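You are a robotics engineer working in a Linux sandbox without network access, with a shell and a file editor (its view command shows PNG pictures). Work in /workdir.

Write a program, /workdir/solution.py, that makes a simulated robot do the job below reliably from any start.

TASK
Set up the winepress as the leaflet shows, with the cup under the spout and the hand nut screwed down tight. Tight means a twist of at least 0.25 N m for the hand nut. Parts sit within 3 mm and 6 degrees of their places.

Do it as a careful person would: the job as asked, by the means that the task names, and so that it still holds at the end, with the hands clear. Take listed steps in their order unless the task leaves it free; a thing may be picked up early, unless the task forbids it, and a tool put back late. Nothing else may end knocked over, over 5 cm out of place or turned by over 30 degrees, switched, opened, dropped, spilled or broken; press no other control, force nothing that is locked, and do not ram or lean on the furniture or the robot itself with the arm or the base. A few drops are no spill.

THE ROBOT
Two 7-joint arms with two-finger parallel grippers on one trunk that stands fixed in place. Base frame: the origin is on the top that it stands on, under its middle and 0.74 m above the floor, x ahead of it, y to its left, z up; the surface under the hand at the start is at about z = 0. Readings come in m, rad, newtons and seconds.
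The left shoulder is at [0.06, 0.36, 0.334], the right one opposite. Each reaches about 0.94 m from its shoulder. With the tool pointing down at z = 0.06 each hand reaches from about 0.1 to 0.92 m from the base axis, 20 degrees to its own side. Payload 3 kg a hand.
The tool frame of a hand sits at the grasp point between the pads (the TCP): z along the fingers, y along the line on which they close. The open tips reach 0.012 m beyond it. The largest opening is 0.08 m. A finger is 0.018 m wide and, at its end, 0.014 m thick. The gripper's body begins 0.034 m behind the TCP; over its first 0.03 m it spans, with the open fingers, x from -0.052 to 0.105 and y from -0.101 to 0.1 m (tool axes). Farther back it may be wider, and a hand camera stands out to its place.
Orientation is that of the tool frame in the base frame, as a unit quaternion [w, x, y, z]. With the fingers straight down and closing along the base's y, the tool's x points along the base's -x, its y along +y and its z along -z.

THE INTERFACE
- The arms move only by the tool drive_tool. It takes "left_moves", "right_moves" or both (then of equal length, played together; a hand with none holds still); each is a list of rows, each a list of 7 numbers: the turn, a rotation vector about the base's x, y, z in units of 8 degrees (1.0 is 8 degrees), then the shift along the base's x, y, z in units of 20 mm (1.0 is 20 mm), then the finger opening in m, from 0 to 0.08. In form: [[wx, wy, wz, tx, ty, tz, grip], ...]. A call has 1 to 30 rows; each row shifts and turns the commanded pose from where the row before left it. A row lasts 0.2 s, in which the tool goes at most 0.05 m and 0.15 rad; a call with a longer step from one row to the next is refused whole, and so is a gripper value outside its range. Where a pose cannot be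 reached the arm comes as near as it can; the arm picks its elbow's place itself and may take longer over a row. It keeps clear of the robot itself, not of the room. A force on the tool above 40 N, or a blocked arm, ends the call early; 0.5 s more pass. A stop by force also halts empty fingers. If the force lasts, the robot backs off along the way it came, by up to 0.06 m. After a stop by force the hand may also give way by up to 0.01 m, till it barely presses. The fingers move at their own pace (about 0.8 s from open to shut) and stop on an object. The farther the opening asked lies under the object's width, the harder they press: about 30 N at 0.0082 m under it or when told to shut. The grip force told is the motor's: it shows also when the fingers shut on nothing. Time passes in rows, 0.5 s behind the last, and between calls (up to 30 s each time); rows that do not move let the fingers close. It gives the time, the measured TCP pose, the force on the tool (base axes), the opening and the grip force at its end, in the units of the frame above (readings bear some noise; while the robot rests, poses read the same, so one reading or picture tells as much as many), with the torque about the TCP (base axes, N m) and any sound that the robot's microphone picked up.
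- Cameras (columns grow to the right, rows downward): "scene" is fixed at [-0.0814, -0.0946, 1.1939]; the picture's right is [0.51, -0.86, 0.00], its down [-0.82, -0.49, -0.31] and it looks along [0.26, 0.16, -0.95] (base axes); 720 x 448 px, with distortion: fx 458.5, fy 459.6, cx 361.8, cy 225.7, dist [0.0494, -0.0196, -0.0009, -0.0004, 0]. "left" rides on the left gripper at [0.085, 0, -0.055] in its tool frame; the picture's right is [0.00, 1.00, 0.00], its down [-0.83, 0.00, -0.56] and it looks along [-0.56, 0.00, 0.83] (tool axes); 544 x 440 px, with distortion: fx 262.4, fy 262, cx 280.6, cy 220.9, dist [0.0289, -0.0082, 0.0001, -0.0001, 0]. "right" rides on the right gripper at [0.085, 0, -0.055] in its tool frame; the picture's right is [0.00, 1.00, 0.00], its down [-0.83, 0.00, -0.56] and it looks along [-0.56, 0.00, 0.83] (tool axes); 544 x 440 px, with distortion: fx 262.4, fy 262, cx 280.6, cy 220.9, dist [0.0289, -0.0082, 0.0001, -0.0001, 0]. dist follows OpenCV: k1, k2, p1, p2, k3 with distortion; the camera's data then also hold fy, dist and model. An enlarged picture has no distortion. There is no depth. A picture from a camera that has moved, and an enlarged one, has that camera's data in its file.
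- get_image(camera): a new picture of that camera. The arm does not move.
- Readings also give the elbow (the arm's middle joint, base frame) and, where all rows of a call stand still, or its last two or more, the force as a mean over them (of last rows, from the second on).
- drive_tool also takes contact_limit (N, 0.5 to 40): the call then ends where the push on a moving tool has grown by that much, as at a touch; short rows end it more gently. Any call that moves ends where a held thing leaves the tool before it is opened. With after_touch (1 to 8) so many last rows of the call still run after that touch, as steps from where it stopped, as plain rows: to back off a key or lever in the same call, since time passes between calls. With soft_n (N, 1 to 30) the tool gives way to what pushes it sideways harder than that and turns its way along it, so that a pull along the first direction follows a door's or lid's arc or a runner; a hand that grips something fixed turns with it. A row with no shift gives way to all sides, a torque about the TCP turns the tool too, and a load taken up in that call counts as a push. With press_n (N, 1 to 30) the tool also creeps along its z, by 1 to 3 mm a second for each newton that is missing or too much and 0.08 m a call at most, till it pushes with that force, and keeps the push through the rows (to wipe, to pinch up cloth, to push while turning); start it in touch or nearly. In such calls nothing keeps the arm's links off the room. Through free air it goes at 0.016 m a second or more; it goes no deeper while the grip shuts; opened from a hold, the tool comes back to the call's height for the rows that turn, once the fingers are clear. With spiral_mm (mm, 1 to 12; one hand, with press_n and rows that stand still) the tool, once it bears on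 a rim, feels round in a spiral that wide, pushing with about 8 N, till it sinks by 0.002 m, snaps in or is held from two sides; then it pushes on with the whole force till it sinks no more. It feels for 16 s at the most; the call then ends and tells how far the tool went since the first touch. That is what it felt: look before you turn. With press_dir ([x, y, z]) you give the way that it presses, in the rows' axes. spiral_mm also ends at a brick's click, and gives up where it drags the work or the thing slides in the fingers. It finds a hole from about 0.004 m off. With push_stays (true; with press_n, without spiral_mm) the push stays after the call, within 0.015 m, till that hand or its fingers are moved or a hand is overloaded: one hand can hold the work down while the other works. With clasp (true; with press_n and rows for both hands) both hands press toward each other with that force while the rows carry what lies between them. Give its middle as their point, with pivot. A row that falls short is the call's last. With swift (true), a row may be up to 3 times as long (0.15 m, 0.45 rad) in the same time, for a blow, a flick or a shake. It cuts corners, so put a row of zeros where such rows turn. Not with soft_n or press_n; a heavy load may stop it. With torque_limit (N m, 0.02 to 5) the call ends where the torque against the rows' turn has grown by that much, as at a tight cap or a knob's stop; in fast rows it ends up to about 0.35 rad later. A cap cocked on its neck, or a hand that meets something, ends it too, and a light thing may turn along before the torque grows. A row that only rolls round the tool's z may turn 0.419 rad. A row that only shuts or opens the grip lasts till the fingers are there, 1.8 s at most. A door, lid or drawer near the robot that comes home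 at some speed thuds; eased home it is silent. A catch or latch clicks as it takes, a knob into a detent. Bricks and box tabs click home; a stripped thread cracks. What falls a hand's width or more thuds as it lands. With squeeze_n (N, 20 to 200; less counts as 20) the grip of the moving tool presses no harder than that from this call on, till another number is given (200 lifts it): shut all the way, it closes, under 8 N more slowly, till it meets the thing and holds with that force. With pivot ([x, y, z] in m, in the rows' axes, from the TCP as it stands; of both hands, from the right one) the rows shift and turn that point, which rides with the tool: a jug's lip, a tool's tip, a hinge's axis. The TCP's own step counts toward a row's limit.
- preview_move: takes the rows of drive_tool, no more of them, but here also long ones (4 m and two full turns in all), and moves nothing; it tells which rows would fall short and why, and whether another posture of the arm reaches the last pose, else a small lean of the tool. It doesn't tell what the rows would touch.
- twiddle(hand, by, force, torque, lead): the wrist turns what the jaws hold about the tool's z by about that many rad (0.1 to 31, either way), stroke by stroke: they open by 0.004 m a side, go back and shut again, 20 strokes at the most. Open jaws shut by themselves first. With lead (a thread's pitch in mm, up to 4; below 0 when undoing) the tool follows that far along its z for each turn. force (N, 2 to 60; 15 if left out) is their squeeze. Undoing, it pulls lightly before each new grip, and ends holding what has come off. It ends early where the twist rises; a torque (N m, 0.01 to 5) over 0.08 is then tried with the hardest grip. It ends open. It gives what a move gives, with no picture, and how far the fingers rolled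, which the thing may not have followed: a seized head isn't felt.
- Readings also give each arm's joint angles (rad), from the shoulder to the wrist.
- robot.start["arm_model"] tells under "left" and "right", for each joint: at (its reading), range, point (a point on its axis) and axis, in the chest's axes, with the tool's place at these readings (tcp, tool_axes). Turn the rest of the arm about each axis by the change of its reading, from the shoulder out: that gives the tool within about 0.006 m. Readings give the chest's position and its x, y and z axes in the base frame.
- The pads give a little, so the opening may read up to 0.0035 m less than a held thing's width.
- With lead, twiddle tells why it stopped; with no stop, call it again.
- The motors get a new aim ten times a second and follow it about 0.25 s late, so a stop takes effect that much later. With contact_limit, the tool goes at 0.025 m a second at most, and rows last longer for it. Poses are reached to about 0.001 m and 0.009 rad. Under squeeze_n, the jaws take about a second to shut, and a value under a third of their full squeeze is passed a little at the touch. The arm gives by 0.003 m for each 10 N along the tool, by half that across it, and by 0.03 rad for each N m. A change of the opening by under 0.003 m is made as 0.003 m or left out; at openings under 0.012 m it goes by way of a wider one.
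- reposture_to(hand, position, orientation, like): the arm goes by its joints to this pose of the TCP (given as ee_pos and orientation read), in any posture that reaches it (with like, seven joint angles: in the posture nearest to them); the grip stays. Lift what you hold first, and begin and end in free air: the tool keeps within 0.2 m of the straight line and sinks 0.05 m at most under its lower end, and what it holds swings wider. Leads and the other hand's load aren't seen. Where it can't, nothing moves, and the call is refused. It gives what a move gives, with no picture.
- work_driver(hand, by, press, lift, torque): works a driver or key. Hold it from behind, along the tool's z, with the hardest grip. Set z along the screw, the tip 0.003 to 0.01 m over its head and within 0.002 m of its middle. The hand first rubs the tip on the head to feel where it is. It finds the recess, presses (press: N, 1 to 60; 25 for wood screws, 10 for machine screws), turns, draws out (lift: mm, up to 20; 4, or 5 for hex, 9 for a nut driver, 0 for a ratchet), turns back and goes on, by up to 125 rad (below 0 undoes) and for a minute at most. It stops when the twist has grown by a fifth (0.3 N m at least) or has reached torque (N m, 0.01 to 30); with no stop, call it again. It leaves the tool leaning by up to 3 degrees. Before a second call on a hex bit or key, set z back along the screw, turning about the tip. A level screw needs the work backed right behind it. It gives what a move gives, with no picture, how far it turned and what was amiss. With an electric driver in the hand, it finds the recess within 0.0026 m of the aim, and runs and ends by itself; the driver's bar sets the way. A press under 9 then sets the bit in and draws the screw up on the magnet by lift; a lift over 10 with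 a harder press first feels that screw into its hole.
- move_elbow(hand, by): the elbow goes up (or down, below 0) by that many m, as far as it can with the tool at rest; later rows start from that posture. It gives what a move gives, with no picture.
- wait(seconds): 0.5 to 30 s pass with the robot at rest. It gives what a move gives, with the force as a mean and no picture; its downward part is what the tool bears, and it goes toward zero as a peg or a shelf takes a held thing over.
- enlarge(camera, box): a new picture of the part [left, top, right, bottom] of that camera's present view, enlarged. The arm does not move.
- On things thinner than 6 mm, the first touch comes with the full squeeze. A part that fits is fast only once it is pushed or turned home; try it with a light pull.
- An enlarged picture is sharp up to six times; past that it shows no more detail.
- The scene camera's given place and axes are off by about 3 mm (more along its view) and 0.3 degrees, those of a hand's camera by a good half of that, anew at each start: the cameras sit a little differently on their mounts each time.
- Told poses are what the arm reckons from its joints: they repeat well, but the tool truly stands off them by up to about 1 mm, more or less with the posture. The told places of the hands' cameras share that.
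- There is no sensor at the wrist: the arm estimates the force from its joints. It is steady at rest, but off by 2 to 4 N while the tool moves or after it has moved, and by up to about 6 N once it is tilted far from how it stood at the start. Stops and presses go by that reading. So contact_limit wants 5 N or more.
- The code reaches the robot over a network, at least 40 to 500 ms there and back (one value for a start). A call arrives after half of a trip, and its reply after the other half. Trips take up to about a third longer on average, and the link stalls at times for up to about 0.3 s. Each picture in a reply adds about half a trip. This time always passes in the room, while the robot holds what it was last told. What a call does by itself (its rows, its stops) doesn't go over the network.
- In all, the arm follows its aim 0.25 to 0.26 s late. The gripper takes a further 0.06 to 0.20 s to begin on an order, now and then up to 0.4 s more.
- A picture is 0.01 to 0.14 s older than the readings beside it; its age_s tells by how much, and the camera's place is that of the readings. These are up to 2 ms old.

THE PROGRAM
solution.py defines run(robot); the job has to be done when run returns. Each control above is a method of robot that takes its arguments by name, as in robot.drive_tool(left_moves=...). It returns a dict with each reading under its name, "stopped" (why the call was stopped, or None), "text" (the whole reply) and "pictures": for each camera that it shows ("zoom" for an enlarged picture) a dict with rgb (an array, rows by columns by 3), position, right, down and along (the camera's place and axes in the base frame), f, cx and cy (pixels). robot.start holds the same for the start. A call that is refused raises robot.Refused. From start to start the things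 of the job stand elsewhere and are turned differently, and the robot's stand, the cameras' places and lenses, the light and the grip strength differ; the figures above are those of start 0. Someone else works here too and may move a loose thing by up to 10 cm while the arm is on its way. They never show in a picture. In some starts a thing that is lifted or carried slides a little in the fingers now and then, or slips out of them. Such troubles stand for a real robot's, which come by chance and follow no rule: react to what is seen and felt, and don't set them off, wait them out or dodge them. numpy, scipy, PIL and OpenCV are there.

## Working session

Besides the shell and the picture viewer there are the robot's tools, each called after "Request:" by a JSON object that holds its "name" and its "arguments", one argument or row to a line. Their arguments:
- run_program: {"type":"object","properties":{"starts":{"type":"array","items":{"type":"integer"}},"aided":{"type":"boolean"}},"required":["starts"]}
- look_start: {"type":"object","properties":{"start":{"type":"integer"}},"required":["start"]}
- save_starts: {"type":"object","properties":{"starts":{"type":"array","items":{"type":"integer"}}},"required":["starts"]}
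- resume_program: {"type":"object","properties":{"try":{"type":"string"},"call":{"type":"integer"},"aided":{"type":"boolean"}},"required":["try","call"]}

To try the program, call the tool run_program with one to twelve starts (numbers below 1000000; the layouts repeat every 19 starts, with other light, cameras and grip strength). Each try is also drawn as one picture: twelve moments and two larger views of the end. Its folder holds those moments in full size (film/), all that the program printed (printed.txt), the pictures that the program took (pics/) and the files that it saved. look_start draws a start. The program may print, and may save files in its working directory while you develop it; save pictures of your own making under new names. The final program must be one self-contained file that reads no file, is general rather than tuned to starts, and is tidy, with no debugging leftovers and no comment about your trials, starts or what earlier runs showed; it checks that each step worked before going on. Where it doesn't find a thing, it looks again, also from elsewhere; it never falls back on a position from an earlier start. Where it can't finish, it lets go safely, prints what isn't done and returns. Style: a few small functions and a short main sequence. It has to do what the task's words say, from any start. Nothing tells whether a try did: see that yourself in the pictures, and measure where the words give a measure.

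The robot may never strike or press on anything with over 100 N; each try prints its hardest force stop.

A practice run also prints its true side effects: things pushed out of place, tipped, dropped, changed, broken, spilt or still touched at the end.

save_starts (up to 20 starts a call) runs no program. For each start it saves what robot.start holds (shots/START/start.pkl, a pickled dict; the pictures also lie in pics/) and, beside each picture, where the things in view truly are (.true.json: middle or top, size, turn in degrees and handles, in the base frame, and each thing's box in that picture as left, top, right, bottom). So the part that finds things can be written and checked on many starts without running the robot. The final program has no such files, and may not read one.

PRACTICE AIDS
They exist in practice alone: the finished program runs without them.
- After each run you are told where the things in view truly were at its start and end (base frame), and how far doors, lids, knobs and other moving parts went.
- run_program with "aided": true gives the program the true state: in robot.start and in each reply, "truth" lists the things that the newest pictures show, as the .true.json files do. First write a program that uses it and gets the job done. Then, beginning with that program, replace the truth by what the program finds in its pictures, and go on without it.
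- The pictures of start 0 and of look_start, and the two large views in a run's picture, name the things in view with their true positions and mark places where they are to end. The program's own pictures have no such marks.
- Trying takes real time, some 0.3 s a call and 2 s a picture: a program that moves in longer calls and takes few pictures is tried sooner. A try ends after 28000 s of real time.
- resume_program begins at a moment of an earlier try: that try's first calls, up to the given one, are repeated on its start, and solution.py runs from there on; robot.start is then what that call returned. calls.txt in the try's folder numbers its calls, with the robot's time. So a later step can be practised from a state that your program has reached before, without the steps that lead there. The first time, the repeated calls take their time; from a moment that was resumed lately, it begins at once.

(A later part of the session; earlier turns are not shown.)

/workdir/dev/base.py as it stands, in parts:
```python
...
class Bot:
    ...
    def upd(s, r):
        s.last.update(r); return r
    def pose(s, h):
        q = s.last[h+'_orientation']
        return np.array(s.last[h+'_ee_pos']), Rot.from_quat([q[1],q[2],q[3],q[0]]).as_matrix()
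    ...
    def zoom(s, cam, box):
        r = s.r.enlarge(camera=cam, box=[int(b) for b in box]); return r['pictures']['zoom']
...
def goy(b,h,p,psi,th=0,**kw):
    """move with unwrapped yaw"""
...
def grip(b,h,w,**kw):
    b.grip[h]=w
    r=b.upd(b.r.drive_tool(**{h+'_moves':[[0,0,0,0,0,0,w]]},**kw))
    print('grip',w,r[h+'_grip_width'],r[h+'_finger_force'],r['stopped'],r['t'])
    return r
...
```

```bash
cd /workdir && cat runs/007_start0/printed.txt | sed 's/ q \[.*\] t/ t/' | cut -c1-200 | grep -v "^right_\|^chest\|^left_\|^\[{" | head -105; ls runs/007_start0/pics/*zoom.png | wc -l; python3 - <<'EOF'
import pickle,numpy as np
from PIL import Image
o=pickle.load(open('/workdir/runs/007_start0/e5.pkl','rb'))
ks=['bl1_h','bl1_in','bl1_pre','bl1_down','bl1_post','bl3_pre','plate_pre','plate_down','washer_pre']
W=Image.new('RGB',(544*3,442*3))
for i,k in enumerate(ks): W.paste(Image.fromarray(o[k]['rgb']).rotate(180),(i%3*544,i//3*442))
W.save('/workdir/my/m.png')
EOF
```

```text
goy left [0.35 0.5  0.42] [0. 0.] err [-0.4  0.2  0.2] 0.4 F [-1.1, -3.1, 0.5] t 108.8
goy right [ 0.2858 -0.3739  0.2965] [15.  0.] err [-0.7 -0.6 -0.6] 0.4 F [1.8, -0.1, 1.1] t 110.5
goy right [ 0.2858 -0.3739  0.1065] [15.  0.] err [ -0.5  -0.3 156.4] 0.4 F [1.3, 0.1, 0.0] t 111.8
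goy right [ 0.2858 -0.3739  0.0265] [15.  0.] err [ -0.6  -0.4 236.9] 0.4 F [1.6, -0.2, -0.1] t 114.2
grip 0.0 0.0 15.6 None 115.7
goy right [ 0.2858 -0.3739  0.3065] [15.  0.] err [-0.5 -0.9  0.5] 0.2 F [1.2, -1.0, 0.4] t 117.0
goy right [0.4452 0.0807 0.2985] [0. 0.] err [-0.5  0.  -0.8] 0.4 F [0.5, -1.4, 0.2] t 121.8
goy right [0.4452 0.0807 0.2035] [0. 0.] err [ 0.8 -0.7 -0.4] 0.3 F [1.3, -0.1, 1.4] t 123.3
goy right [0.4452 0.0807 0.1765] [0. 0.] err [0.2 0.6 0.9] 0.3 F [1.7, 0.8, 1.4] t 126.4
grip 0.025 0.0245 0.0 None 128.4
goy right [0.4452 0.0807 0.2085] [0. 0.] err [-0.5  1.1 -0.6] 0.2 F [1.7, 0.0, 0.1] t 130.6
goy right [0.4452 0.0807 0.3185] [0. 0.] err [-0.6 -0.7  0.3] 0.4 F [1.0, -0.2, -0.2] t 132.2
goy right [ 0.3474 -0.2939  0.2965] [-47.   0.] err [ 0.7  0.6 -0.4] 0.3 F [1.4, -0.7, 0.7] t 136.2
goy right [ 0.3474 -0.2939  0.1065] [-47.   0.] err [-0.2  0.2  0.8] 0.5 F [1.3, -1.2, 0.6] t 138.2
goy right [ 0.3474 -0.2939  0.0265] [-47.   0.] err [ 0.4 -0.3  0. ] 0.3 F [0.9, 0.0, 0.0] t 142.9
grip 0.0 0.0192 30.2 None 144.4
goy right [ 0.3474 -0.2939  0.3065] [-47.   0.] err [-0.4 -0.3 -0.3] 0.3 F [0.7, -0.6, -0.4] t 146.7
   TRUTH notched block [0.312, -0.257, 0.293] -46.0 0 [0.28, 0.306]
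goy right [0.4452 0.0207 0.2985] [0. 0.] err [0.3 0.8 0.3] 0.6 F [1.6, -0.5, -0.9] t 150.6
goy right [0.4452 0.0207 0.2035] [0. 0.] err [ 0.4 -1.  -1.1] 0.3 F [0.8, -0.4, -0.1] t 152.3
   TRUTH notched block [0.395, 0.019, 0.19] 1.0 0 [0.177, 0.203]
STOP stopped in row 1 (right hand): the force on the tool changed by as much as was asked; the commanded pose now lies on the row's line, as far along as the tool got
goy right [0.4452 0.0207 0.1765] [0. 0.] err [0.3 0.2 3.7] 0.4 F [1.1, -0.5, 2.0] t 155.6
grip 0.025 0.0252 0.1 None 157.6
goy right [0.4452 0.0207 0.2085] [0. 0.] err [-0.2 -0.3 -0.4] 0.3 F [1.0, -0.5, 0.4] t 159.6
goy right [0.4452 0.0207 0.3185] [0. 0.] err [-0.1 -0.1  0.4] 0.1 F [0.6, -0.8, 0.1] t 161.1
   TRUTH notched block [0.395, 0.02, 0.167] 1.0 0 [0.154, 0.18]
goy right [ 0.2013 -0.1467  0.291 ] [47.  0.] err [ 0.5  0.3 -0.6] 0.3 F [1.8, 0.7, 0.2] t 164.7
goy right [ 0.2013 -0.1467  0.101 ] [47.  0.] err [ 0.8  1.8 28.9] 0.7 F [0.3, -0.6, 0.5] t 166.7
goy right [ 0.2013 -0.1467  0.021 ] [47.  0.] err [0.1 0.3 0. ] 0.2 F [0.9, -0.6, 1.0] t 172.6
grip 0.0 0.0196 30.1 None 174.0
goy right [ 0.2013 -0.1467  0.301 ] [47.  0.] err [   0.8    1.4 -197.4] 0.2 F [0.9, -0.3, 0.2] t 175.7
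   TRUTH notched block [0.174, -0.175, 0.096] -133.0 0 [0.083, 0.109]
   TRUTH notched block [0.395, 0.02, 0.167] 1.0 0 [0.154, 0.18]
goy right [0.4247 0.0907 0.313 ] [90.  0.] err [ 0.5 -0.1  0. ] 0.3 F [0.8, 0.1, -1.4] t 180.1
goy right [0.4247 0.0907 0.218 ] [90.  0.] err [ 0.3 -0.7 -1.5] 0.3 F [2.2, 0.4, 0.8] t 181.6
   TRUTH notched block [0.425, 0.05, 0.209] -90.0 0 [0.196, 0.222]
   TRUTH notched block [0.395, 0.02, 0.167] 1.0 0 [0.154, 0.18]
goy right [0.4247 0.0907 0.191 ] [90.  0.] err [-0.3  0.3  1.3] 0.4 F [1.4, -1.0, 2.5] t 184.7
grip 0.025 0.0246 0.1 None 186.5
goy right [0.4247 0.0907 0.223 ] [90.  0.] err [-0.1  0.   0.4] 0.3 F [1.5, 0.2, -0.1] t 188.7
goy right [0.4247 0.0907 0.333 ] [90.  0.] err [-0.2  0.2  0. ] 0.5 F [1.4, -0.9, 1.1] t 190.3
   TRUTH notched block [0.424, 0.051, 0.184] -90.0 3 [0.168, 0.2]
   TRUTH notched block [0.394, 0.02, 0.167] 1.0 0 [0.154, 0.18]
goy right [0.2066 0.0263 0.291 ] [59.  0.] err [ 0.1 -0.1 -0. ] 0.2 F [2.6, -0.6, 1.6] t 193.6
goy right [0.2066 0.0263 0.101 ] [59.  0.] err [-0.3 -0.4 -0.3] 0.5 F [2.0, -1.1, 2.0] t 195.5
goy right [0.2066 0.0263 0.021 ] [59.  0.] err [ 1.  -0.4 -0.3] 0.4 F [1.1, -0.2, 0.7] t 200.7
grip 0.0 0.0197 29.7 None 202.2
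goy right [0.2066 0.0263 0.301 ] [59.  0.] err [-0.4 -0.7 -0. ] 0.2 F [0.9, -1.1, -0.8] t 204.7
   TRUTH notched block [0.424, 0.051, 0.184] -90.0 3 [0.168, 0.2]
   TRUTH notched block [0.185, -0.009, 0.294] -121.0 1 [0.28, 0.307]
   TRUTH notched block [0.394, 0.02, 0.167] 1.0 0 [0.154, 0.18]
goy right [0.3647 0.0907 0.313 ] [90.  0.] err [0.9 1.  1.2] 0.3 F [1.8, -0.2, -0.7] t 207.8
goy right [0.3647 0.0907 0.218 ] [90.  0.] err [-0.3 -0.8 -0.6] 0.4 F [1.0, -0.7, 1.0] t 209.3
   TRUTH notched block [0.424, 0.051, 0.184] -90.0 3 [0.168, 0.2]
   TRUTH notched block [0.364, 0.049, 0.21] -90.0 1 [0.196, 0.223]
   TRUTH notched block [0.394, 0.02, 0.167] 1.0 0 [0.154, 0.18]
goy right [0.3647 0.0907 0.191 ] [90.  0.] err [-0.6  0.3  0.6] 0.6 F [1.4, -0.4, 4.6] t 212.4
grip 0.025 0.0247 0.0 None 214.3
goy right [0.3647 0.0907 0.223 ] [90.  0.] err [-0.2 -0.2 -0.6] 0.4 F [0.8, -0.1, 0.4] t 216.5
goy right [0.3647 0.0907 0.333 ] [90.  0.] err [0.9 0.4 0.7] 0.1 F [0.8, -0.8, -0.3] t 218.0
   TRUTH notched block [0.424, 0.051, 0.184] -90.0 3 [0.168, 0.2]
   TRUTH notched block [0.365, 0.05, 0.184] -90.0 3 [0.168, 0.2]
   TRUTH notched block [0.394, 0.02, 0.167] 1.0 0 [0.154, 0.18]
goy right [ 0.35 -0.45  0.4 ] [0. 0.] err [ 0.1 -0.9 -0.5] 0.4 F [1.8, -0.8, 1.0] t 223.1
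goy left [0.501 0.234 0.3  ] [-45.   0.] err [-1.2 -0.7 -0.8] 0.3 F [-0.7, -1.9, 0.1] t 225.8
goy left [0.501 0.234 0.1  ] [-45.   0.] err [0.2 0.6 0.6] 0.3 F [-0.5, -0.5, -1.2] t 227.8
goy left [0.501 0.234 0.02 ] [-45.   0.] err [ 0.4 -0.5 -0.3] 0.4 F [0.0, -1.4, 1.0] t 232.5
grip 0.0 0.0357 30.3 None 234.5
goy left [0.501 0.234 0.31 ] [-45.   0.] err [-0.2  0.6  0.6] 0.2 F [-1.2, -1.7, -3.9] t 237.0
   TRUTH pressure plate [0.501, 0.234, 0.301] -70.0 0 [0.291, 0.312]
goy left [0.3947 0.0507 0.3   ] [-45.   0.] err [ 0.  -0.2 -1.4] 0.2 F [0.7, -0.4, -1.9] t 240.2
goy left [0.3947 0.0507 0.273 ] [-45.   0.] err [0.2 0.7 1.1] 0.4 F [-0.2, -0.5, -2.2] t 241.3
   TRUTH pressure plate [0.395, 0.052, 0.265] -69.0 0 [0.254, 0.276]
STOP stopped in row 2 (left hand): the force on the tool changed by as much as was asked; the commanded pose now lies on the row's line, as far along as the tool got
goy left [0.3947 0.0507 0.216 ] [-45.   0.] err [-0.2  0.1  1.7] 0.2 F [-1.9, -2.4, -0.2] t 245.9
   TRUTH pressure plate [0.395, 0.051, 0.208] -70.0 0 [0.198, 0.219]
grip 0.05 0.0497 0.0 None 248.3
goy left [0.3947 0.0507 0.33  ] [-45.   0.] err [-0.2  0.4  0.5] 0.3 F [0.3, -2.7, -0.7] t 249.8
   TRUTH pressure plate [0.394, 0.05, 0.207] -70.0 3 [0.194, 0.221]
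goy left [0.505 0.411 0.297] [-45.   0.] err [ 1.1 -0.1 -0.1] 0.6 F [-1.7, -2.0, 0.1] t 254.0
goy left [0.505 0.411 0.097] [-45.   0.] err [-0.1 -0.3  0.3] 0.1 F [-0.1, -2.2, 0.9] t 255.9
goy left [0.505 0.411 0.017] [-45.   0.] err [ 0.  -0.1 -1. ] 0.1 F [0.0, -1.5, -0.3] t 260.7
grip 0.0 0.0343 29.6 None 262.2
goy left [0.505 0.411 0.307] [-45.   0.] err [ 0.1 -0.8  0.5] 0.1 F [-0.1, -2.4, -1.8] t 265.4
   TRUTH thick washer [0.505, 0.411, 0.303] -88.0 1 [0.299, 0.307]
goy left [0.3947 0.0507 0.3   ] [-45.   0.] err [ 1.3  1.4 -0.3] 0.3 F [0.0, -1.0, -0.1] t 270.4
goy left [0.3947 0.0507 0.262 ] [-45.   0.] err [-0.7 -0.9 -0.3] 0.3 F [0.3, -1.2, -1.3] t 272.2
   TRUTH thick washer [0.394, 0.05, 0.257] -88.0 0 [0.253, 0.261]
STOP stopped in row 1 (left hand): the force on the tool changed by as much as was asked; the commanded pose now lies on the row's line, as far along as the tool got
goy left [0.3947 0.0507 0.226 ] [-45.   0.] err [-0.6 -0.2 13.1] 0.3 F [0.1, -2.0, 0.2] t 275.6
   TRUTH thick washer [0.394, 0.051, 0.235] -88.0 1 [0.231, 0.239]
grip 0.05 0.0503 0.0 None 278.0
goy left [0.3947 0.0507 0.33  ] [-45.   0.] err [-0.5  0.9  0.4] 0.3 F [-0.1, -2.0, -1.2] t 279.5
   TRUTH thick washer [0.394, 0.051, 0.221] -88.0 3 [0.217, 0.226]
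goy left [0.183 0.176 0.317] [-68.   0.] err [ 0.9 -0.6 -0.4] 0.3 F [0.2, -2.5, -0.1] t 283.0
goy left [0.183 0.176 0.097] [-68.   0.] err [  0.6  -1.2 145.9] 0.1 F [0.0, -1.2, 1.3] t 285.7
goy left [0.183 0.176 0.017] [-68.   0.] err [  1.   -2.2 222.7] 0.1 F [-0.6, -1.6, 2.5] t 287.4
grip 0.0 0.0 23.2 None 289.2
goy left [0.183 0.176 0.307] [-68.   0.] err [0.4 0.5 0.6] 0.6 F [0.1, -1.5, -1.4] t 290.5
goy left [0.3947 0.0507 0.3   ] [-45.   0.] err [-0.6 -0.4 -0.1] 0.4 F [-1.3, -1.4, -0.5] t 293.9
goy left [0.3947 0.0507 0.27  ] [-45.   0.] err [ 0.1  0.2 -0.5] 0.3 F [0.4, -2.1, 0.0] t 295.0
STOP stopped in row 1 (left hand): the force on the tool changed by as much as was asked; the commanded pose now lies on the row's line, as far along as the tool got
goy left [0.3947 0.0507 0.24  ] [-45.   0.] err [ 0.2 -0.2 18.9] 0.3 F [-2.3, 0.4, 1.1] t 297.9
t: 297.9
34
```

View /workdir/my/m.png

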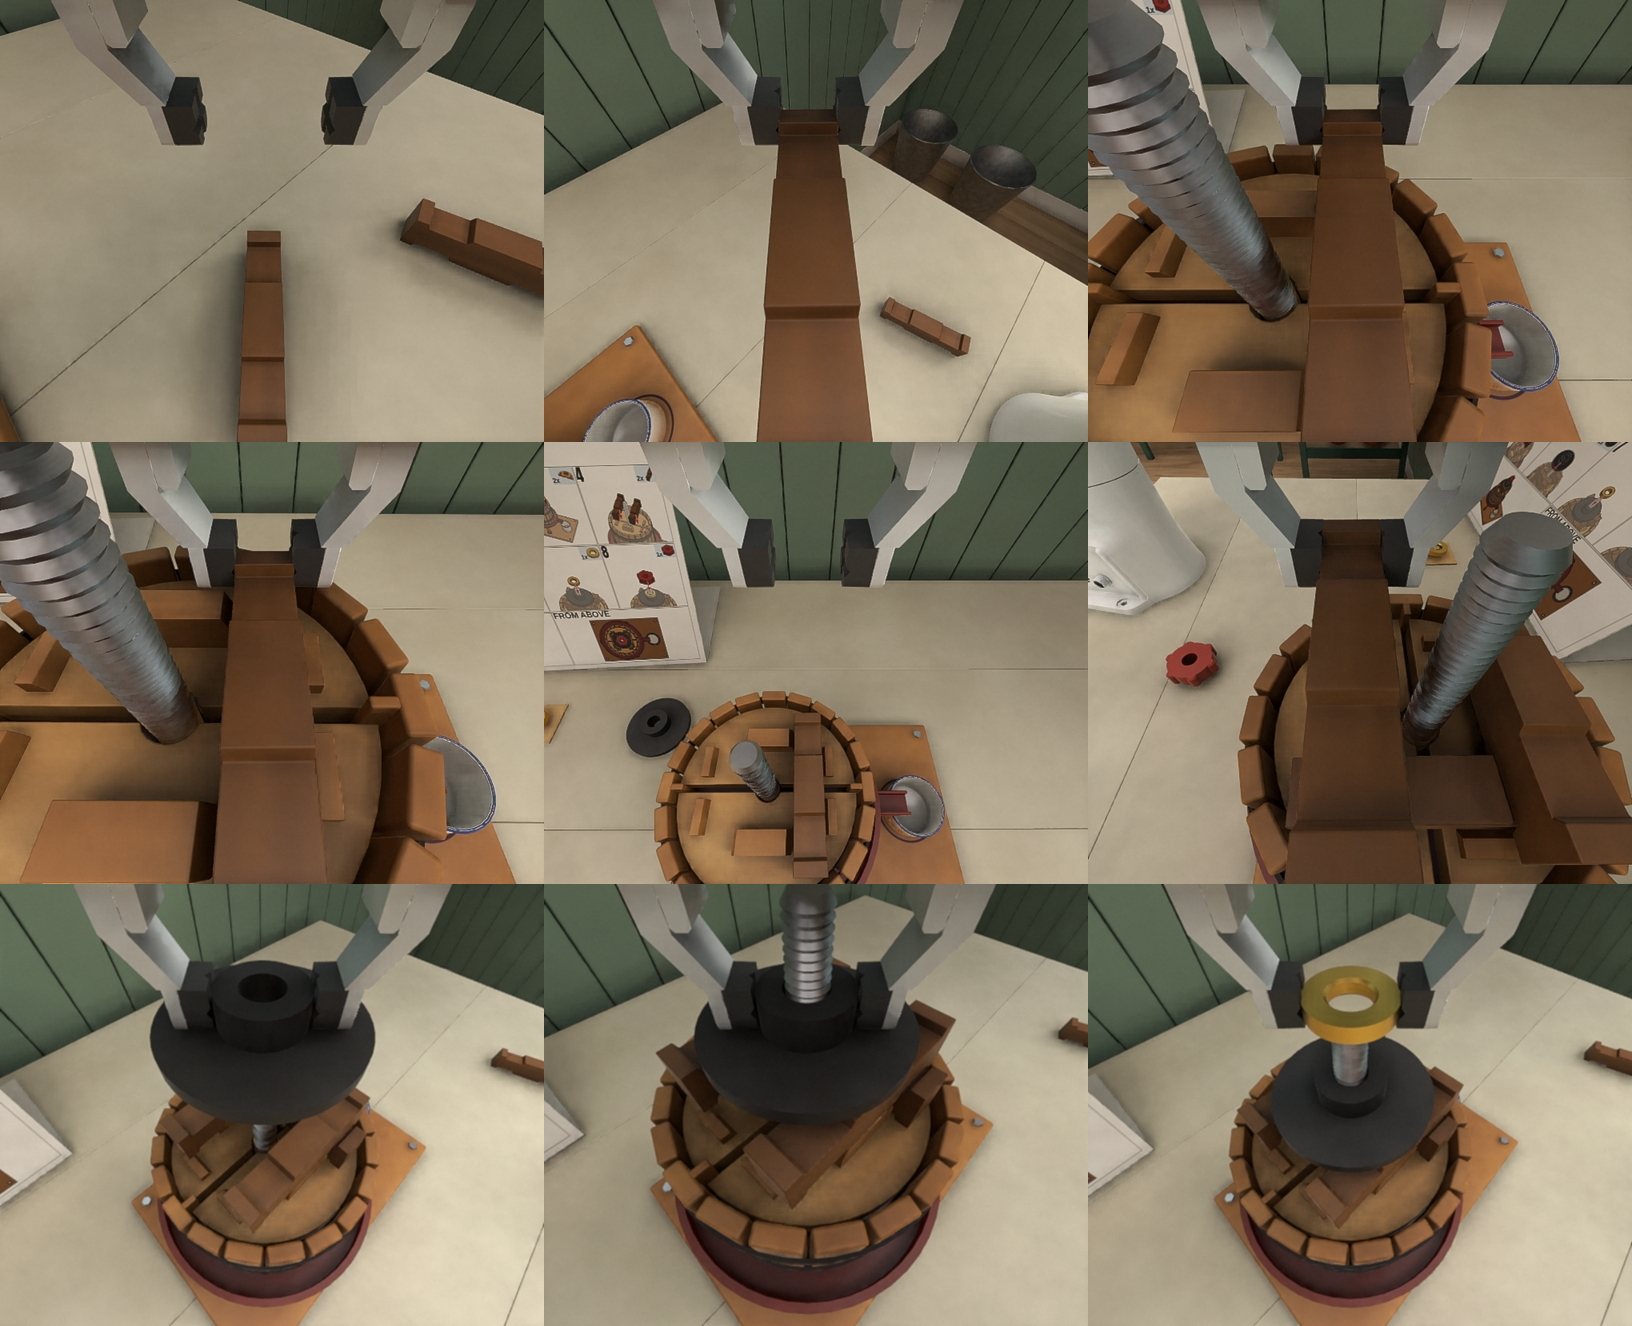

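```bash
cd /workdir && grep -n "279.5" -A3 runs/007_start0/calls.txt; cat > dev/e6.py <<'EOF'
def run(robot):
    b = Bot(robot); out={}
    b.upd(robot.wait(seconds=0.5))
    b.psi={'left':-0.7,'right':0}
    D=np.radians
    A=np.array
    C=A([0.3947,0.0507,0])
    goy(b,'left',A([0.35,0.5,0.42]),0)
    def shot(n,h):
        out[n]=b.zoom(h,[0,0,544,440]); out[n]['tool']=b.pose(h)
    def tr(h,name=''):
        r=robot.get_image(camera='scene')
        for t in r['truth']:
            if name in t['name'] and t['centre'][2]>0.05: print('   TRUTH',t['name'],t['centre'],t['yaw'],t['tilt'],t['foot_top_z'])
    def short(r): print('   ',[l for l in r['text'].split('\n') if not l.startswith(('left_','chest','right_elbow'))])
    h='right'
    p=A([0.183,0.176,0.017]); b.grip[h]=0.08;n='nut'
    goy(b,h,A([0.3,-0.1,0.36]),D(52))
    goy(b,h,p+[0,0,0.30],D(52))
    goy(b,h,p+[0,0,0.08],D(52)); shot(f'{n}_h',h)
    goy(b,h,p,D(52),contact_limit=8)
    grip(b,h,0.0)
    goy(b,h,p+[0,0,0.29],D(52)); shot(f'{n}_in',h); tr(h,n)
    goy(b,h,C+[0,0,0.30],D(100))
    goy(b,h,C+[0,0,0.247+0.006+0.017],D(100)); shot(f'{n}_pre',h); tr(h,n)
    r=goy(b,h,C+[0,0,0.24],D(100),contact_limit=7); shot(f'{n}_down',h); tr(h,n)
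    short(r)
    for i in range(3):
        r=b.upd(robot.drive_tool(right_moves=[[0,0,-20/8,0,0,0,0]]*3,press_n=5)); short(r); tr(h,n)
    r=b.upd(robot.twiddle(hand=h,by=6.28,force=15,torque=0.4,lead=3)); short(r); tr(h,n)
    r=b.upd(robot.twiddle(hand=h,by=6.28,force=15,torque=0.4,lead=3)); short(r); tr(h,n)
    r=b.upd(robot.twiddle(hand=h,by=31,force=15,torque=0.4,lead=3)); short(r); tr(h)
    pickle.dump(out,open('e6.pkl','wb'))
EOF
cat dev/base.py dev/e6.py > solution.py
```

```text
171:171 279.5 s drive_tool
172-172 279.9 s enlarge
173-173 280.5 s get_image
174-174 283.0 s drive_tool
```

Request:
{"name": "resume_program", "arguments": {
  "try": "007_start0",
  "call": 171,
  "aided": true
}}

```text
start 0: the program ran to its end; ended at 455 s after 30 calls; force stops 0; side effects: none; picture: runs/008_start0/film.png
truly, at the start (base frame, m): half board middle [0.229, 0.327, 0.015], turned 161.0 degrees; notched block middle [0.237, -0.387, 0.013], turned 15.0 degrees; notched block middle [0.174, -0.176, 0.013], turned -133.0 degrees; half board middle [0.395, 0.409, 0.015], turned -84.0 degrees; notched block middle [0.186, -0.008, 0.013], turned -121.0 degrees; notched block middle [0.313, -0.257, 0.013], turned -47.0 degrees; pressure plate middle [0.501, 0.234, 0.011], turned -69.0 degrees; thick washer middle [0.505, 0.411, 0.012], turned -87.0 degrees; enamel cup middle [0.642, 0.068, 0.02], turned 127.0 degrees; hand nut middle [0.183, 0.176, 0.012], turned -128.0 degrees; peg rest middle [0.505, 0.411, 0.007], turned -87.0 degrees; leaflet middle [0.694, 0.404, 0.133], turned -86.0 degrees
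truly, at the end (base frame, m): half board middle [0.361, 0.05, 0.155], turned 90.0 degrees; notched block middle [0.237, -0.387, 0.013], turned 15.0 degrees; notched block middle [0.424, 0.049, 0.184], turned -90.0 degrees; half board middle [0.43, 0.05, 0.155], turned -90.0 degrees; notched block middle [0.365, 0.049, 0.184], turned -90.0 degrees; notched block middle [0.394, 0.019, 0.167], turned 0.0 degrees; pressure plate middle [0.394, 0.05, 0.207], turned -70.0 degrees; thick washer middle [0.394, 0.051, 0.221], turned -88.0 degrees; enamel cup middle [0.395, -0.096, 0.032], turned 127.0 degrees; hand nut middle [0.395, 0.05, 0.239], turned 136.0 degrees; peg rest middle [0.505, 0.411, 0.007], turned -87.0 degrees
]
   TRUTH hand nut [0.395, 0.05, 0.249] 160.0 0 [0.237, 0.261]
    ['t: 316.0', 'right_ee_pos: [0.3948, 0.05, 0.2536]', 'right_orientation: [0.002, 0.531, 0.848, 0.0]', 'right_contact_force: [1.2, -4.4, 0.5]', 'right_ft_torque: [0.15, 0.18, 0.12]', 'right_grip_width: 0.0495', 'right_finger_force: 29.5', 'right_joint angles: [-0.138, 0.08, 1.033, 2.232, -0.096, 0.871, 2.073]', 'right hand out of reach, approached as far as the arm can: row 3 (row 3: joint 7 at its end (1 is at the shoulder); short by 0.0 m and 0.279 rad)', "right joints allow a turn about the tool's z of: [0.0, -6.283]"]
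   TRUTH hand nut [0.395, 0.05, 0.249] 116.0 0 [0.237, 0.261]
    ['t: 355.0', 'right_ee_pos: [0.3948, 0.0501, 0.2506]', 'right_orientation: [0.004, 0.848, -0.53, -0.001]', 'right_contact_force: [0.4, -0.4, 0.6]', 'right_mean force: [0.52, -0.37, 0.8]', 'right_ft_torque: [0.2, 0.01, 0.02]', 'right_grip_width: 0.0746', 'right_finger_force: 0.2', 'right_joint angles: [0.017, 0.077, 0.876, 2.229, -0.073, 0.874, -1.084]', 'fingers rolled: 6.283', 'strokes: 4']
   TRUTH hand nut [0.395, 0.05, 0.247] 116.0 0 [0.235, 0.259]
    ['t: 386.0', 'right_ee_pos: [0.3949, 0.0501, 0.2495]', 'right_orientation: [0.008, 0.848, -0.53, -0.003]', 'right_contact_force: [1.4, -0.5, 0.3]', 'right_mean force: [1.43, -0.39, -0.02]', 'right_ft_torque: [0.22, 0.13, 0.13]', 'right_grip_width: 0.0746', 'right_finger_force: 0.0', 'right_joint angles: [0.185, 0.072, 0.705, 2.225, -0.054, 0.88, -1.1]', 'fingers rolled: 6.283', 'strokes: 4']
   TRUTH hand nut [0.395, 0.05, 0.245] 116.0 0 [0.233, 0.257]
    ['t: 454.7', 'right_ee_pos: [0.3948, 0.0501, 0.2423]', 'right_orientation: [-0.002, 0.377, 0.926, -0.003]', 'right_contact_force: [2.0, -1.2, -0.4]', 'right_mean force: [1.93, -1.41, -0.3]', 'right_ft_torque: [0.32, 0.22, 0.05]', 'right_grip_width: 0.0746', 'right_finger_force: 0.0', 'right_joint angles: [0.463, 0.066, 0.426, 2.239, -0.033, 0.846, 1.682]', 'fingers rolled: 18.5', 'strokes: 7']
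   TRUTH half board [0.361, 0.05, 0.155] 90.0 0 [0.14, 0.17]
   TRUTH notched block [0.424, 0.049, 0.184] -90.0 3 [0.168, 0.199]
   TRUTH half board [0.43, 0.05, 0.155] -90.0 0 [0.14, 0.17]
   TRUTH notched block [0.365, 0.049, 0.184] -90.0 3 [0.168, 0.199]
   TRUTH notched block [0.394, 0.019, 0.167] 0.0 0 [0.154, 0.18]
   TRUTH pressure plate [0.394, 0.05, 0.207] -70.0 3 [0.194, 0.221]
   TRUTH thick washer [0.394, 0.051, 0.221] -88.0 3 [0.217, 0.226]
   TRUTH hand nut [0.395, 0.05, 0.239] 136.0 0 [0.227, 0.251]
```

```bash
cd /workdir; cat runs/008_start0/printed.txt | sed 's/ q \[.*\] t/ t/' | cut -c1-900
```

```text
goy left [0.35 0.5  0.42] [0. 0.] err [-0.2  0.   0.2] 0.3 F [2.0, -2.3, -0.6] t 284.3
goy right [ 0.3  -0.1   0.36] [52.  0.] err [-1.1 -0.7  0. ] 0.2 F [0.9, -0.9, 0.3] t 287.2
goy right [0.183 0.176 0.317] [52.  0.] err [0.6 0.1 0.1] 0.5 F [1.3, -1.3, 0.2] t 289.7
goy right [0.183 0.176 0.097] [52.  0.] err [ 0.6  0.  -0.1] 0.3 F [2.3, -0.5, -0.4] t 291.8
goy right [0.183 0.176 0.017] [52.  0.] err [-0.1  0.4  0. ] 0.3 F [0.3, -1.1, 2.2] t 296.4
grip 0.0 0.0496 30.6 None 298.5
goy right [0.183 0.176 0.307] [52.  0.] err [-0.4  0.   0.3] 0.5 F [0.7, 0.1, -2.8] t 301.0
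   TRUTH hand nut [0.183, 0.176, 0.303] -128.0 1 [0.29, 0.315]
goy right [0.3947 0.0507 0.3   ] [100.   0.] err [-0.2 -0.1  0.2] 0.2 F [1.2, -0.4, -1.8] t 304.5
goy right [0.3947 0.0507 0.27  ] [100.   0.] err [ 0.2 -0.1  0.6] 0.4 F [0.3, -0.6, -1.1] t 305.6
   TRUTH hand nut [0.395, 0.05, 0.265] -80.0 0 [0.253, 0.277]
STOP stopped in row 1 (right hand): the force on the tool changed by as much as was asked; the commanded pose now lies on the row's line, as far along as the tool got
goy right [0.3947 0.0507 0.24  ] [100.   0.] err [ 0.  -0.6 14.6] 0.2 F [0.4, 1.8, -3.4] t 308.6
   TRUTH hand nut [0.395, 0.05, 0.25] -80.0 0 [0.238, 0.262]
    ['t: 308.6', 'right_ee_pos: [0.3947, 0.0501, 0.2546]', 'right_orientation: [0.0, 0.767, -0.641, 0.0]', 'right_contact_force: [0.4, 1.8, -3.4]', 'right_ft_torque: [0.06, -0.1, 0.06]', 'right_grip_width: 0.0495', 'right_finger_force: 30.0', 'right_joint angles: [-0.545, 0.38, 1.487, 2.213, -0.473, 0.949, -0.525]', "right joints allow a turn about the tool's z of: [2.793, -3.491]", "stopped in row 1 (right hand): the force on the tool changed by as much as was asked; the commanded pose now lies on the row's line, as far along as the tool got"]
    ['t: 311.6', 'right_ee_pos: [0.3948, 0.0501, 0.2541]', 'right_orientation: [0.001, -0.343, 0.939, 0.001]', 'right_contact_force: [2.5, -6.9, 0.3]', 'right_ft_torque: [0.36, 0.57, -0.12]', 'right_grip_width: 0.0495', 'right_finger_force: 30.2', 'right_joint angles: [-0.414, 0.155, 1.318, 2.232, -0.194, 0.878, 0.326]', "right joints allow a turn about the tool's z of: [1.745, -4.538]"]
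   TRUTH hand nut [0.395, 0.05, 0.249] -140.0 0 [0.237, 0.261]
    ['t: 313.8', 'right_ee_pos: [0.3948, 0.0501, 0.2539]', 'right_orientation: [0.002, 0.172, 0.985, 0.001]', 'right_contact_force: [2.5, -4.6, 0.8]', 'right_ft_torque: [0.23, 0.22, 0.17]', 'right_grip_width: 0.0495', 'right_finger_force: 29.6', 'right_joint angles: [-0.23, 0.093, 1.127, 2.234, -0.113, 0.867, 1.314]', "right joints allow a turn about the tool's z of: [0.698, -5.585]"]
   TRUTH hand nut [0.395, 0.05, 0.249] 160.0 0 [0.237, 0.261]
    ['t: 316.0', 'right_ee_pos: [0.3948, 0.05, 0.2536]', 'right_orientation: [0.002, 0.531, 0.848, 0.0]', 'right_contact_force: [1.2, -4.4, 0.5]', 'right_ft_torque: [0.15, 0.18, 0.12]', 'right_grip_width: 0.0495', 'right_finger_force: 29.5', 'right_joint angles: [-0.138, 0.08, 1.033, 2.232, -0.096, 0.871, 2.073]', 'right hand out of reach, approached as far as the arm can: row 3 (row 3: joint 7 at its end (1 is at the shoulder); short by 0.0 m and 0.279 rad)', "right joints allow a turn about the tool's z of: [0.0, -6.283]"]
   TRUTH hand nut [0.395, 0.05, 0.249] 116.0 0 [0.237, 0.261]
    ['t: 355.0', 'right_ee_pos: [0.3948, 0.0501, 0.2506]', 'right_orientation: [0.004, 0.848, -0.53, -0.001]', 'right_contact_force: [0.4, -0.4, 0.6]', 'right_mean force: [0.52, -0.37, 0.8]', 'right_ft_torque: [0.2, 0.01, 0.02]', 'right_grip_width: 0.0746', 'right_finger_force: 0.2', 'right_joint angles: [0.017, 0.077, 0.876, 2.229, -0.073, 0.874, -1.084]', 'fingers rolled: 6.283', 'strokes: 4']
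   TRUTH hand nut [0.395, 0.05, 0.247] 116.0 0 [0.235, 0.259]
    ['t: 386.0', 'right_ee_pos: [0.3949, 0.0501, 0.2495]', 'right_orientation: [0.008, 0.848, -0.53, -0.003]', 'right_contact_force: [1.4, -0.5, 0.3]', 'right_mean force: [1.43, -0.39, -0.02]', 'right_ft_torque: [0.22, 0.13, 0.13]', 'right_grip_width: 0.0746', 'right_finger_force: 0.0', 'right_joint angles: [0.185, 0.072, 0.705, 2.225, -0.054, 0.88, -1.1]', 'fingers rolled: 6.283', 'strokes: 4']
   TRUTH hand nut [0.395, 0.05, 0.245] 116.0 0 [0.233, 0.257]
    ['t: 454.7', 'right_ee_pos: [0.3948, 0.0501, 0.2423]', 'right_orientation: [-0.002, 0.377, 0.926, -0.003]', 'right_contact_force: [2.0, -1.2, -0.4]', 'right_mean force: [1.93, -1.41, -0.3]', 'right_ft_torque: [0.32, 0.22, 0.05]', 'right_grip_width: 0.0746', 'right_finger_force: 0.0', 'right_joint angles: [0.463, 0.066, 0.426, 2.239, -0.033, 0.846, 1.682]', 'fingers rolled: 18.5', 'strokes: 7']
   TRUTH half board [0.361, 0.05, 0.155] 90.0 0 [0.14, 0.17]
   TRUTH notched block [0.424, 0.049, 0.184] -90.0 3 [0.168, 0.199]
   TRUTH half board [0.43, 0.05, 0.155] -90.0 0 [0.14, 0.17]
   TRUTH notched block [0.365, 0.049, 0.184] -90.0 3 [0.168, 0.199]
   TRUTH notched block [0.394, 0.019, 0.167] 0.0 0 [0.154, 0.18]
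   TRUTH pressure plate [0.394, 0.05, 0.207] -70.0 3 [0.194, 0.221]
   TRUTH thick washer [0.394, 0.051, 0.221] -88.0 3 [0.217, 0.226]
   TRUTH hand nut [0.395, 0.05, 0.239] 136.0 0 [0.227, 0.251]
```

```bash
cd /workdir && tail -3 runs/008_start0/calls.txt; cat > dev/e7.py <<'EOF'
def run(robot):
    b = Bot(robot); out={}
    b.upd(robot.wait(seconds=0.5))
    def tr(h,name=''):
        r=robot.get_image(camera='scene')
        for t in r['truth']:
            if name in t['name'] and t['centre'][2]>0.05: print('   TRUTH',t)
    def short(r): print('   ',[l for l in r['text'].split('\n') if not l.startswith(('left_','chest','right_elbow','right_joint'))], r['stopped'], [k for k in r if not k.startswith(('left','right'))])
    h='right';n='nut'
    r=b.upd(robot.twiddle(hand=h,by=6.28,force=15,torque=0.4,lead=2)); short(r); tr(h,n)
    r=b.upd(robot.twiddle(hand=h,by=3,force=30,torque=0.6,lead=2)); short(r); tr(h,n)
    grip(b,h,0.0)
    short(b.upd(robot.wait(seconds=0.5)))
    for i in range(6):
        r=b.upd(robot.drive_tool(right_moves=[[0,0,-1/8,0,0,0,0]]*2)); short(r)
    tr(h)
EOF
cat dev/base.py dev/e7.py > solution.py
```

```text
199 386.4 s get_image
200 454.7 s twiddle
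201 455.1 s get_image
```

Request:
{"name": "resume_program", "arguments": {
  "try": "008_start0",
  "call": 200,
  "aided": true
}}

```text
start 0: the program ran to its end; ended at 520 s after 14 calls; force stops 0; side effects: gp nut is still touched; picture: runs/009_start0/film.png
truly, at the start (base frame, m): half board middle [0.229, 0.327, 0.015], turned 161.0 degrees; notched block middle [0.237, -0.387, 0.013], turned 15.0 degrees; notched block middle [0.174, -0.176, 0.013], turned -133.0 degrees; half board middle [0.395, 0.409, 0.015], turned -84.0 degrees; notched block middle [0.186, -0.008, 0.013], turned -121.0 degrees; notched block middle [0.313, -0.257, 0.013], turned -47.0 degrees; pressure plate middle [0.501, 0.234, 0.011], turned -69.0 degrees; thick washer middle [0.505, 0.411, 0.012], turned -87.0 degrees; enamel cup middle [0.642, 0.068, 0.02], turned 127.0 degrees; hand nut middle [0.183, 0.176, 0.012], turned -128.0 degrees; peg rest middle [0.505, 0.411, 0.007], turned -87.0 degrees; leaflet middle [0.694, 0.404, 0.133], turned -86.0 degrees
truly, at the end (base frame, m): half board middle [0.361, 0.05, 0.155], turned 90.0 degrees; notched block middle [0.237, -0.387, 0.013], turned 15.0 degrees; notched block middle [0.424, 0.049, 0.184], turned -91.0 degrees; half board middle [0.43, 0.05, 0.155], turned -90.0 degrees; notched block middle [0.364, 0.05, 0.184], turned -91.0 degrees; notched block middle [0.394, 0.019, 0.167], turned -1.0 degrees; pressure plate middle [0.394, 0.05, 0.207], turned -71.0 degrees; thick washer middle [0.394, 0.051, 0.221], turned -89.0 degrees; enamel cup middle [0.395, -0.096, 0.032], turned 127.0 degrees; hand nut middle [0.395, 0.05, 0.237], turned 139.0 degrees; peg rest middle [0.505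, 0.411, 0.007], turned -87.0 degrees
 -0.3]', 'right_ft_torque: [0.86, 0.27, 0.76]', 'right_grip_width: 0.0494', 'right_finger_force: 30.1', "right joints allow a turn about the tool's z of: [1.571, -4.712]"] None ['stopped', 'text', 't', 'chest position', 'chest axes', 'truth', 'pictures']
    ['t: 516.6', 'right_ee_pos: [0.3949, 0.0501, 0.2391]', 'right_orientation: [-0.002, -0.204, 0.979, 0.001]', 'right_contact_force: [1.4, -1.1, 1.0]', 'right_ft_torque: [-0.37, 0.12, 0.57]', 'right_grip_width: 0.0494', 'right_finger_force: 29.6', "right joints allow a turn about the tool's z of: [1.571, -4.189]"] None ['stopped', 'text', 't', 'chest position', 'chest axes', 'truth', 'pictures']
    ['t: 517.9', 'right_ee_pos: [0.3949, 0.0501, 0.2391]', 'right_orientation: [-0.002, -0.187, 0.982, 0.001]', 'right_contact_force: [1.7, 0.8, 0.2]', 'right_ft_torque: [-0.45, 0.1, 0.73]', 'right_grip_width: 0.0494', 'right_finger_force: 29.8', "right joints allow a turn about the tool's z of: [1.396, -4.189]"] None ['stopped', 'text', 't', 'chest position', 'chest axes', 'truth', 'pictures']
    ['t: 519.2', 'right_ee_pos: [0.3949, 0.0501, 0.2391]', 'right_orientation: [-0.003, -0.171, 0.985, 0.001]', 'right_contact_force: [0.7, -0.1, 0.0]', 'right_ft_torque: [0.54, 0.21, 1.04]', 'right_grip_width: 0.0494', 'right_finger_force: 29.8', "right joints allow a turn about the tool's z of: [1.396, -4.189]"] None ['stopped', 'text', 't', 'chest position', 'chest axes', 'truth', 'pictures']
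   TRUTH {'name': 'half board', 'centre': [0.361, 0.05, 0.155], 'size': [0.133, 0.064, 0.03], 'yaw': 90.0, 'tilt': 0, 'foot_top_z': [0.14, 0.17]}
   TRUTH {'name': 'notched block', 'centre': [0.424, 0.049, 0.184], 'size': [0.1, 0.02, 0.026], 'yaw': -91.0, 'tilt': 3, 'foot_top_z': [0.169, 0.199]}
   TRUTH {'name': 'half board', 'centre': [0.43, 0.05, 0.155], 'size': [0.133, 0.064, 0.03], 'yaw': -90.0, 'tilt': 0, 'foot_top_z': [0.14, 0.17]}
   TRUTH {'name': 'notched block', 'centre': [0.364, 0.05, 0.184], 'size': [0.1, 0.02, 0.026], 'yaw': -91.0, 'tilt': 3, 'foot_top_z': [0.168, 0.199]}
   TRUTH {'name': 'notched block', 'centre': [0.394, 0.019, 0.167], 'size': [0.1, 0.02, 0.026], 'yaw': -1.0, 'tilt': 0, 'foot_top_z': [0.154, 0.18]}
   TRUTH {'name': 'pressure plate', 'centre': [0.394, 0.05, 0.207], 'size': [0.086, 0.086, 0.021], 'yaw': -71.0, 'tilt': 2, 'foot_top_z': [0.194, 0.22]}
   TRUTH {'name': 'thick washer', 'centre': [0.394, 0.051, 0.221], 'size': [0.036, 0.036, 0.007], 'yaw': -89.0, 'tilt': 2, 'foot_top_z': [0.217, 0.225]}
```

```bash
cd /workdir; cat runs/009_start0/printed.txt | cut -c1-700 | head -8
```

```text
    ['t: 494.3', 'right_ee_pos: [0.3949, 0.05, 0.2394]', 'right_orientation: [-0.005, -0.331, 0.943, 0.004]', 'right_contact_force: [0.9, -0.7, 0.8]', 'right_mean force: [1.03, -0.57, 0.83]', 'right_ft_torque: [0.13, 0.17, 0.18]', 'right_grip_width: 0.0746', 'right_finger_force: 0.0', 'fingers rolled: 5.445', 'strokes: 4', 'stopped: the twist at the wrist rose to the torque asked for'] the twist at the wrist rose to the torque asked for ['stopped', 'text', 't', 'chest position', 'chest axes', 'fingers rolled', 'strokes', 'truth', 'pictures']
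    ['t: 507.5', 'right_ee_pos: [0.3949, 0.0501, 0.2392]', 'right_orientation: [-0.004, -0.26, 0.966, 0.003]', 'right_contact_force: [0.7, 0.0, 0.0]', 'right_mean force: [0.76, -0.01, 0.03]', 'right_ft_torque: [0.34, 0.07, 0.0]', 'right_grip_width: 0.0745', 'right_finger_force: 0.1', 'fingers rolled: 0.017', 'strokes: 2', 'stopped: the twist at the wrist rose to the torque asked for'] the twist at the wrist rose to the torque asked for ['stopped', 'text', 't', 'chest position', 'chest axes', 'fingers rolled', 'strokes', 'truth', 'pictures']
grip 0.0 0.0495 29.6 None 510.1
    ['t: 511.5', 'right_ee_pos: [0.395, 0.0501, 0.2392]', 'right_orientation: [-0.003, -0.26, 0.966, 0.003]', 'right_contact_force: [1.3, 0.2, 0.0]', 'right_mean force: [0.72, -0.05, 0.46]', 'right_ft_torque: [0.34, 0.2, 0.02]', 'right_grip_width: 0.0495', 'right_finger_force: 29.7'] None ['stopped', 'text', 't', 'chest position', 'chest axes', 'truth', 'pictures']
    ['t: 512.7', 'right_ee_pos: [0.395, 0.0501, 0.2392]', 'right_orientation: [-0.003, -0.25, 0.968, 0.002]', 'right_contact_force: [1.3, -0.8, -0.1]', 'right_ft_torque: [0.51, 0.24, 0.41]', 'right_grip_width: 0.0494', 'right_finger_force: 29.5', "right joints allow a turn about the tool's z of: [1.571, -4.014]"] None ['stopped', 'text', 't', 'chest position', 'chest axes', 'truth', 'pictures']
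    ['t: 514.0', 'right_ee_pos: [0.395, 0.0501, 0.2391]', 'right_orientation: [-0.003, -0.236, 0.972, 0.002]', 'right_contact_force: [0.4, -1.3, 1.5]', 'right_ft_torque: [-0.1, -0.04, 0.55]', 'right_grip_width: 0.0494', 'right_finger_force: 29.5', "right joints allow a turn about the tool's z of: [1.571, -4.014]"] None ['stopped', 'text', 't', 'chest position', 'chest axes', 'truth', 'pictures']
    ['t: 515.3', 'right_ee_pos: [0.395, 0.0501, 0.2391]', 'right_orientation: [-0.002, -0.22, 0.976, 0.001]', 'right_contact_force: [1.3, -1.5, -0.3]', 'right_ft_torque: [0.86, 0.27, 0.76]', 'right_grip_width: 0.0494', 'right_finger_force: 30.1', "right joints allow a turn about the tool's z of: [1.571, -4.712]"] None ['stopped', 'text', 't', 'chest position', 'chest axes', 'truth', 'pictures']
    ['t: 516.6', 'right_ee_pos: [0.3949, 0.0501, 0.2391]', 'right_orientation: [-0.002, -0.204, 0.979, 0.001]', 'right_contact_force: [1.4, -1.1, 1.0]', 'right_ft_torque: [-0.37, 0.12, 0.57]', 'right_grip_width: 0.0494', 'right_finger_force: 29.6', "right joints allow a turn about the tool's z of: [1.571, -4.189]"] None ['stopped', 'text', 't', 'chest position', 'chest axes', 'truth', 'pictures']
```

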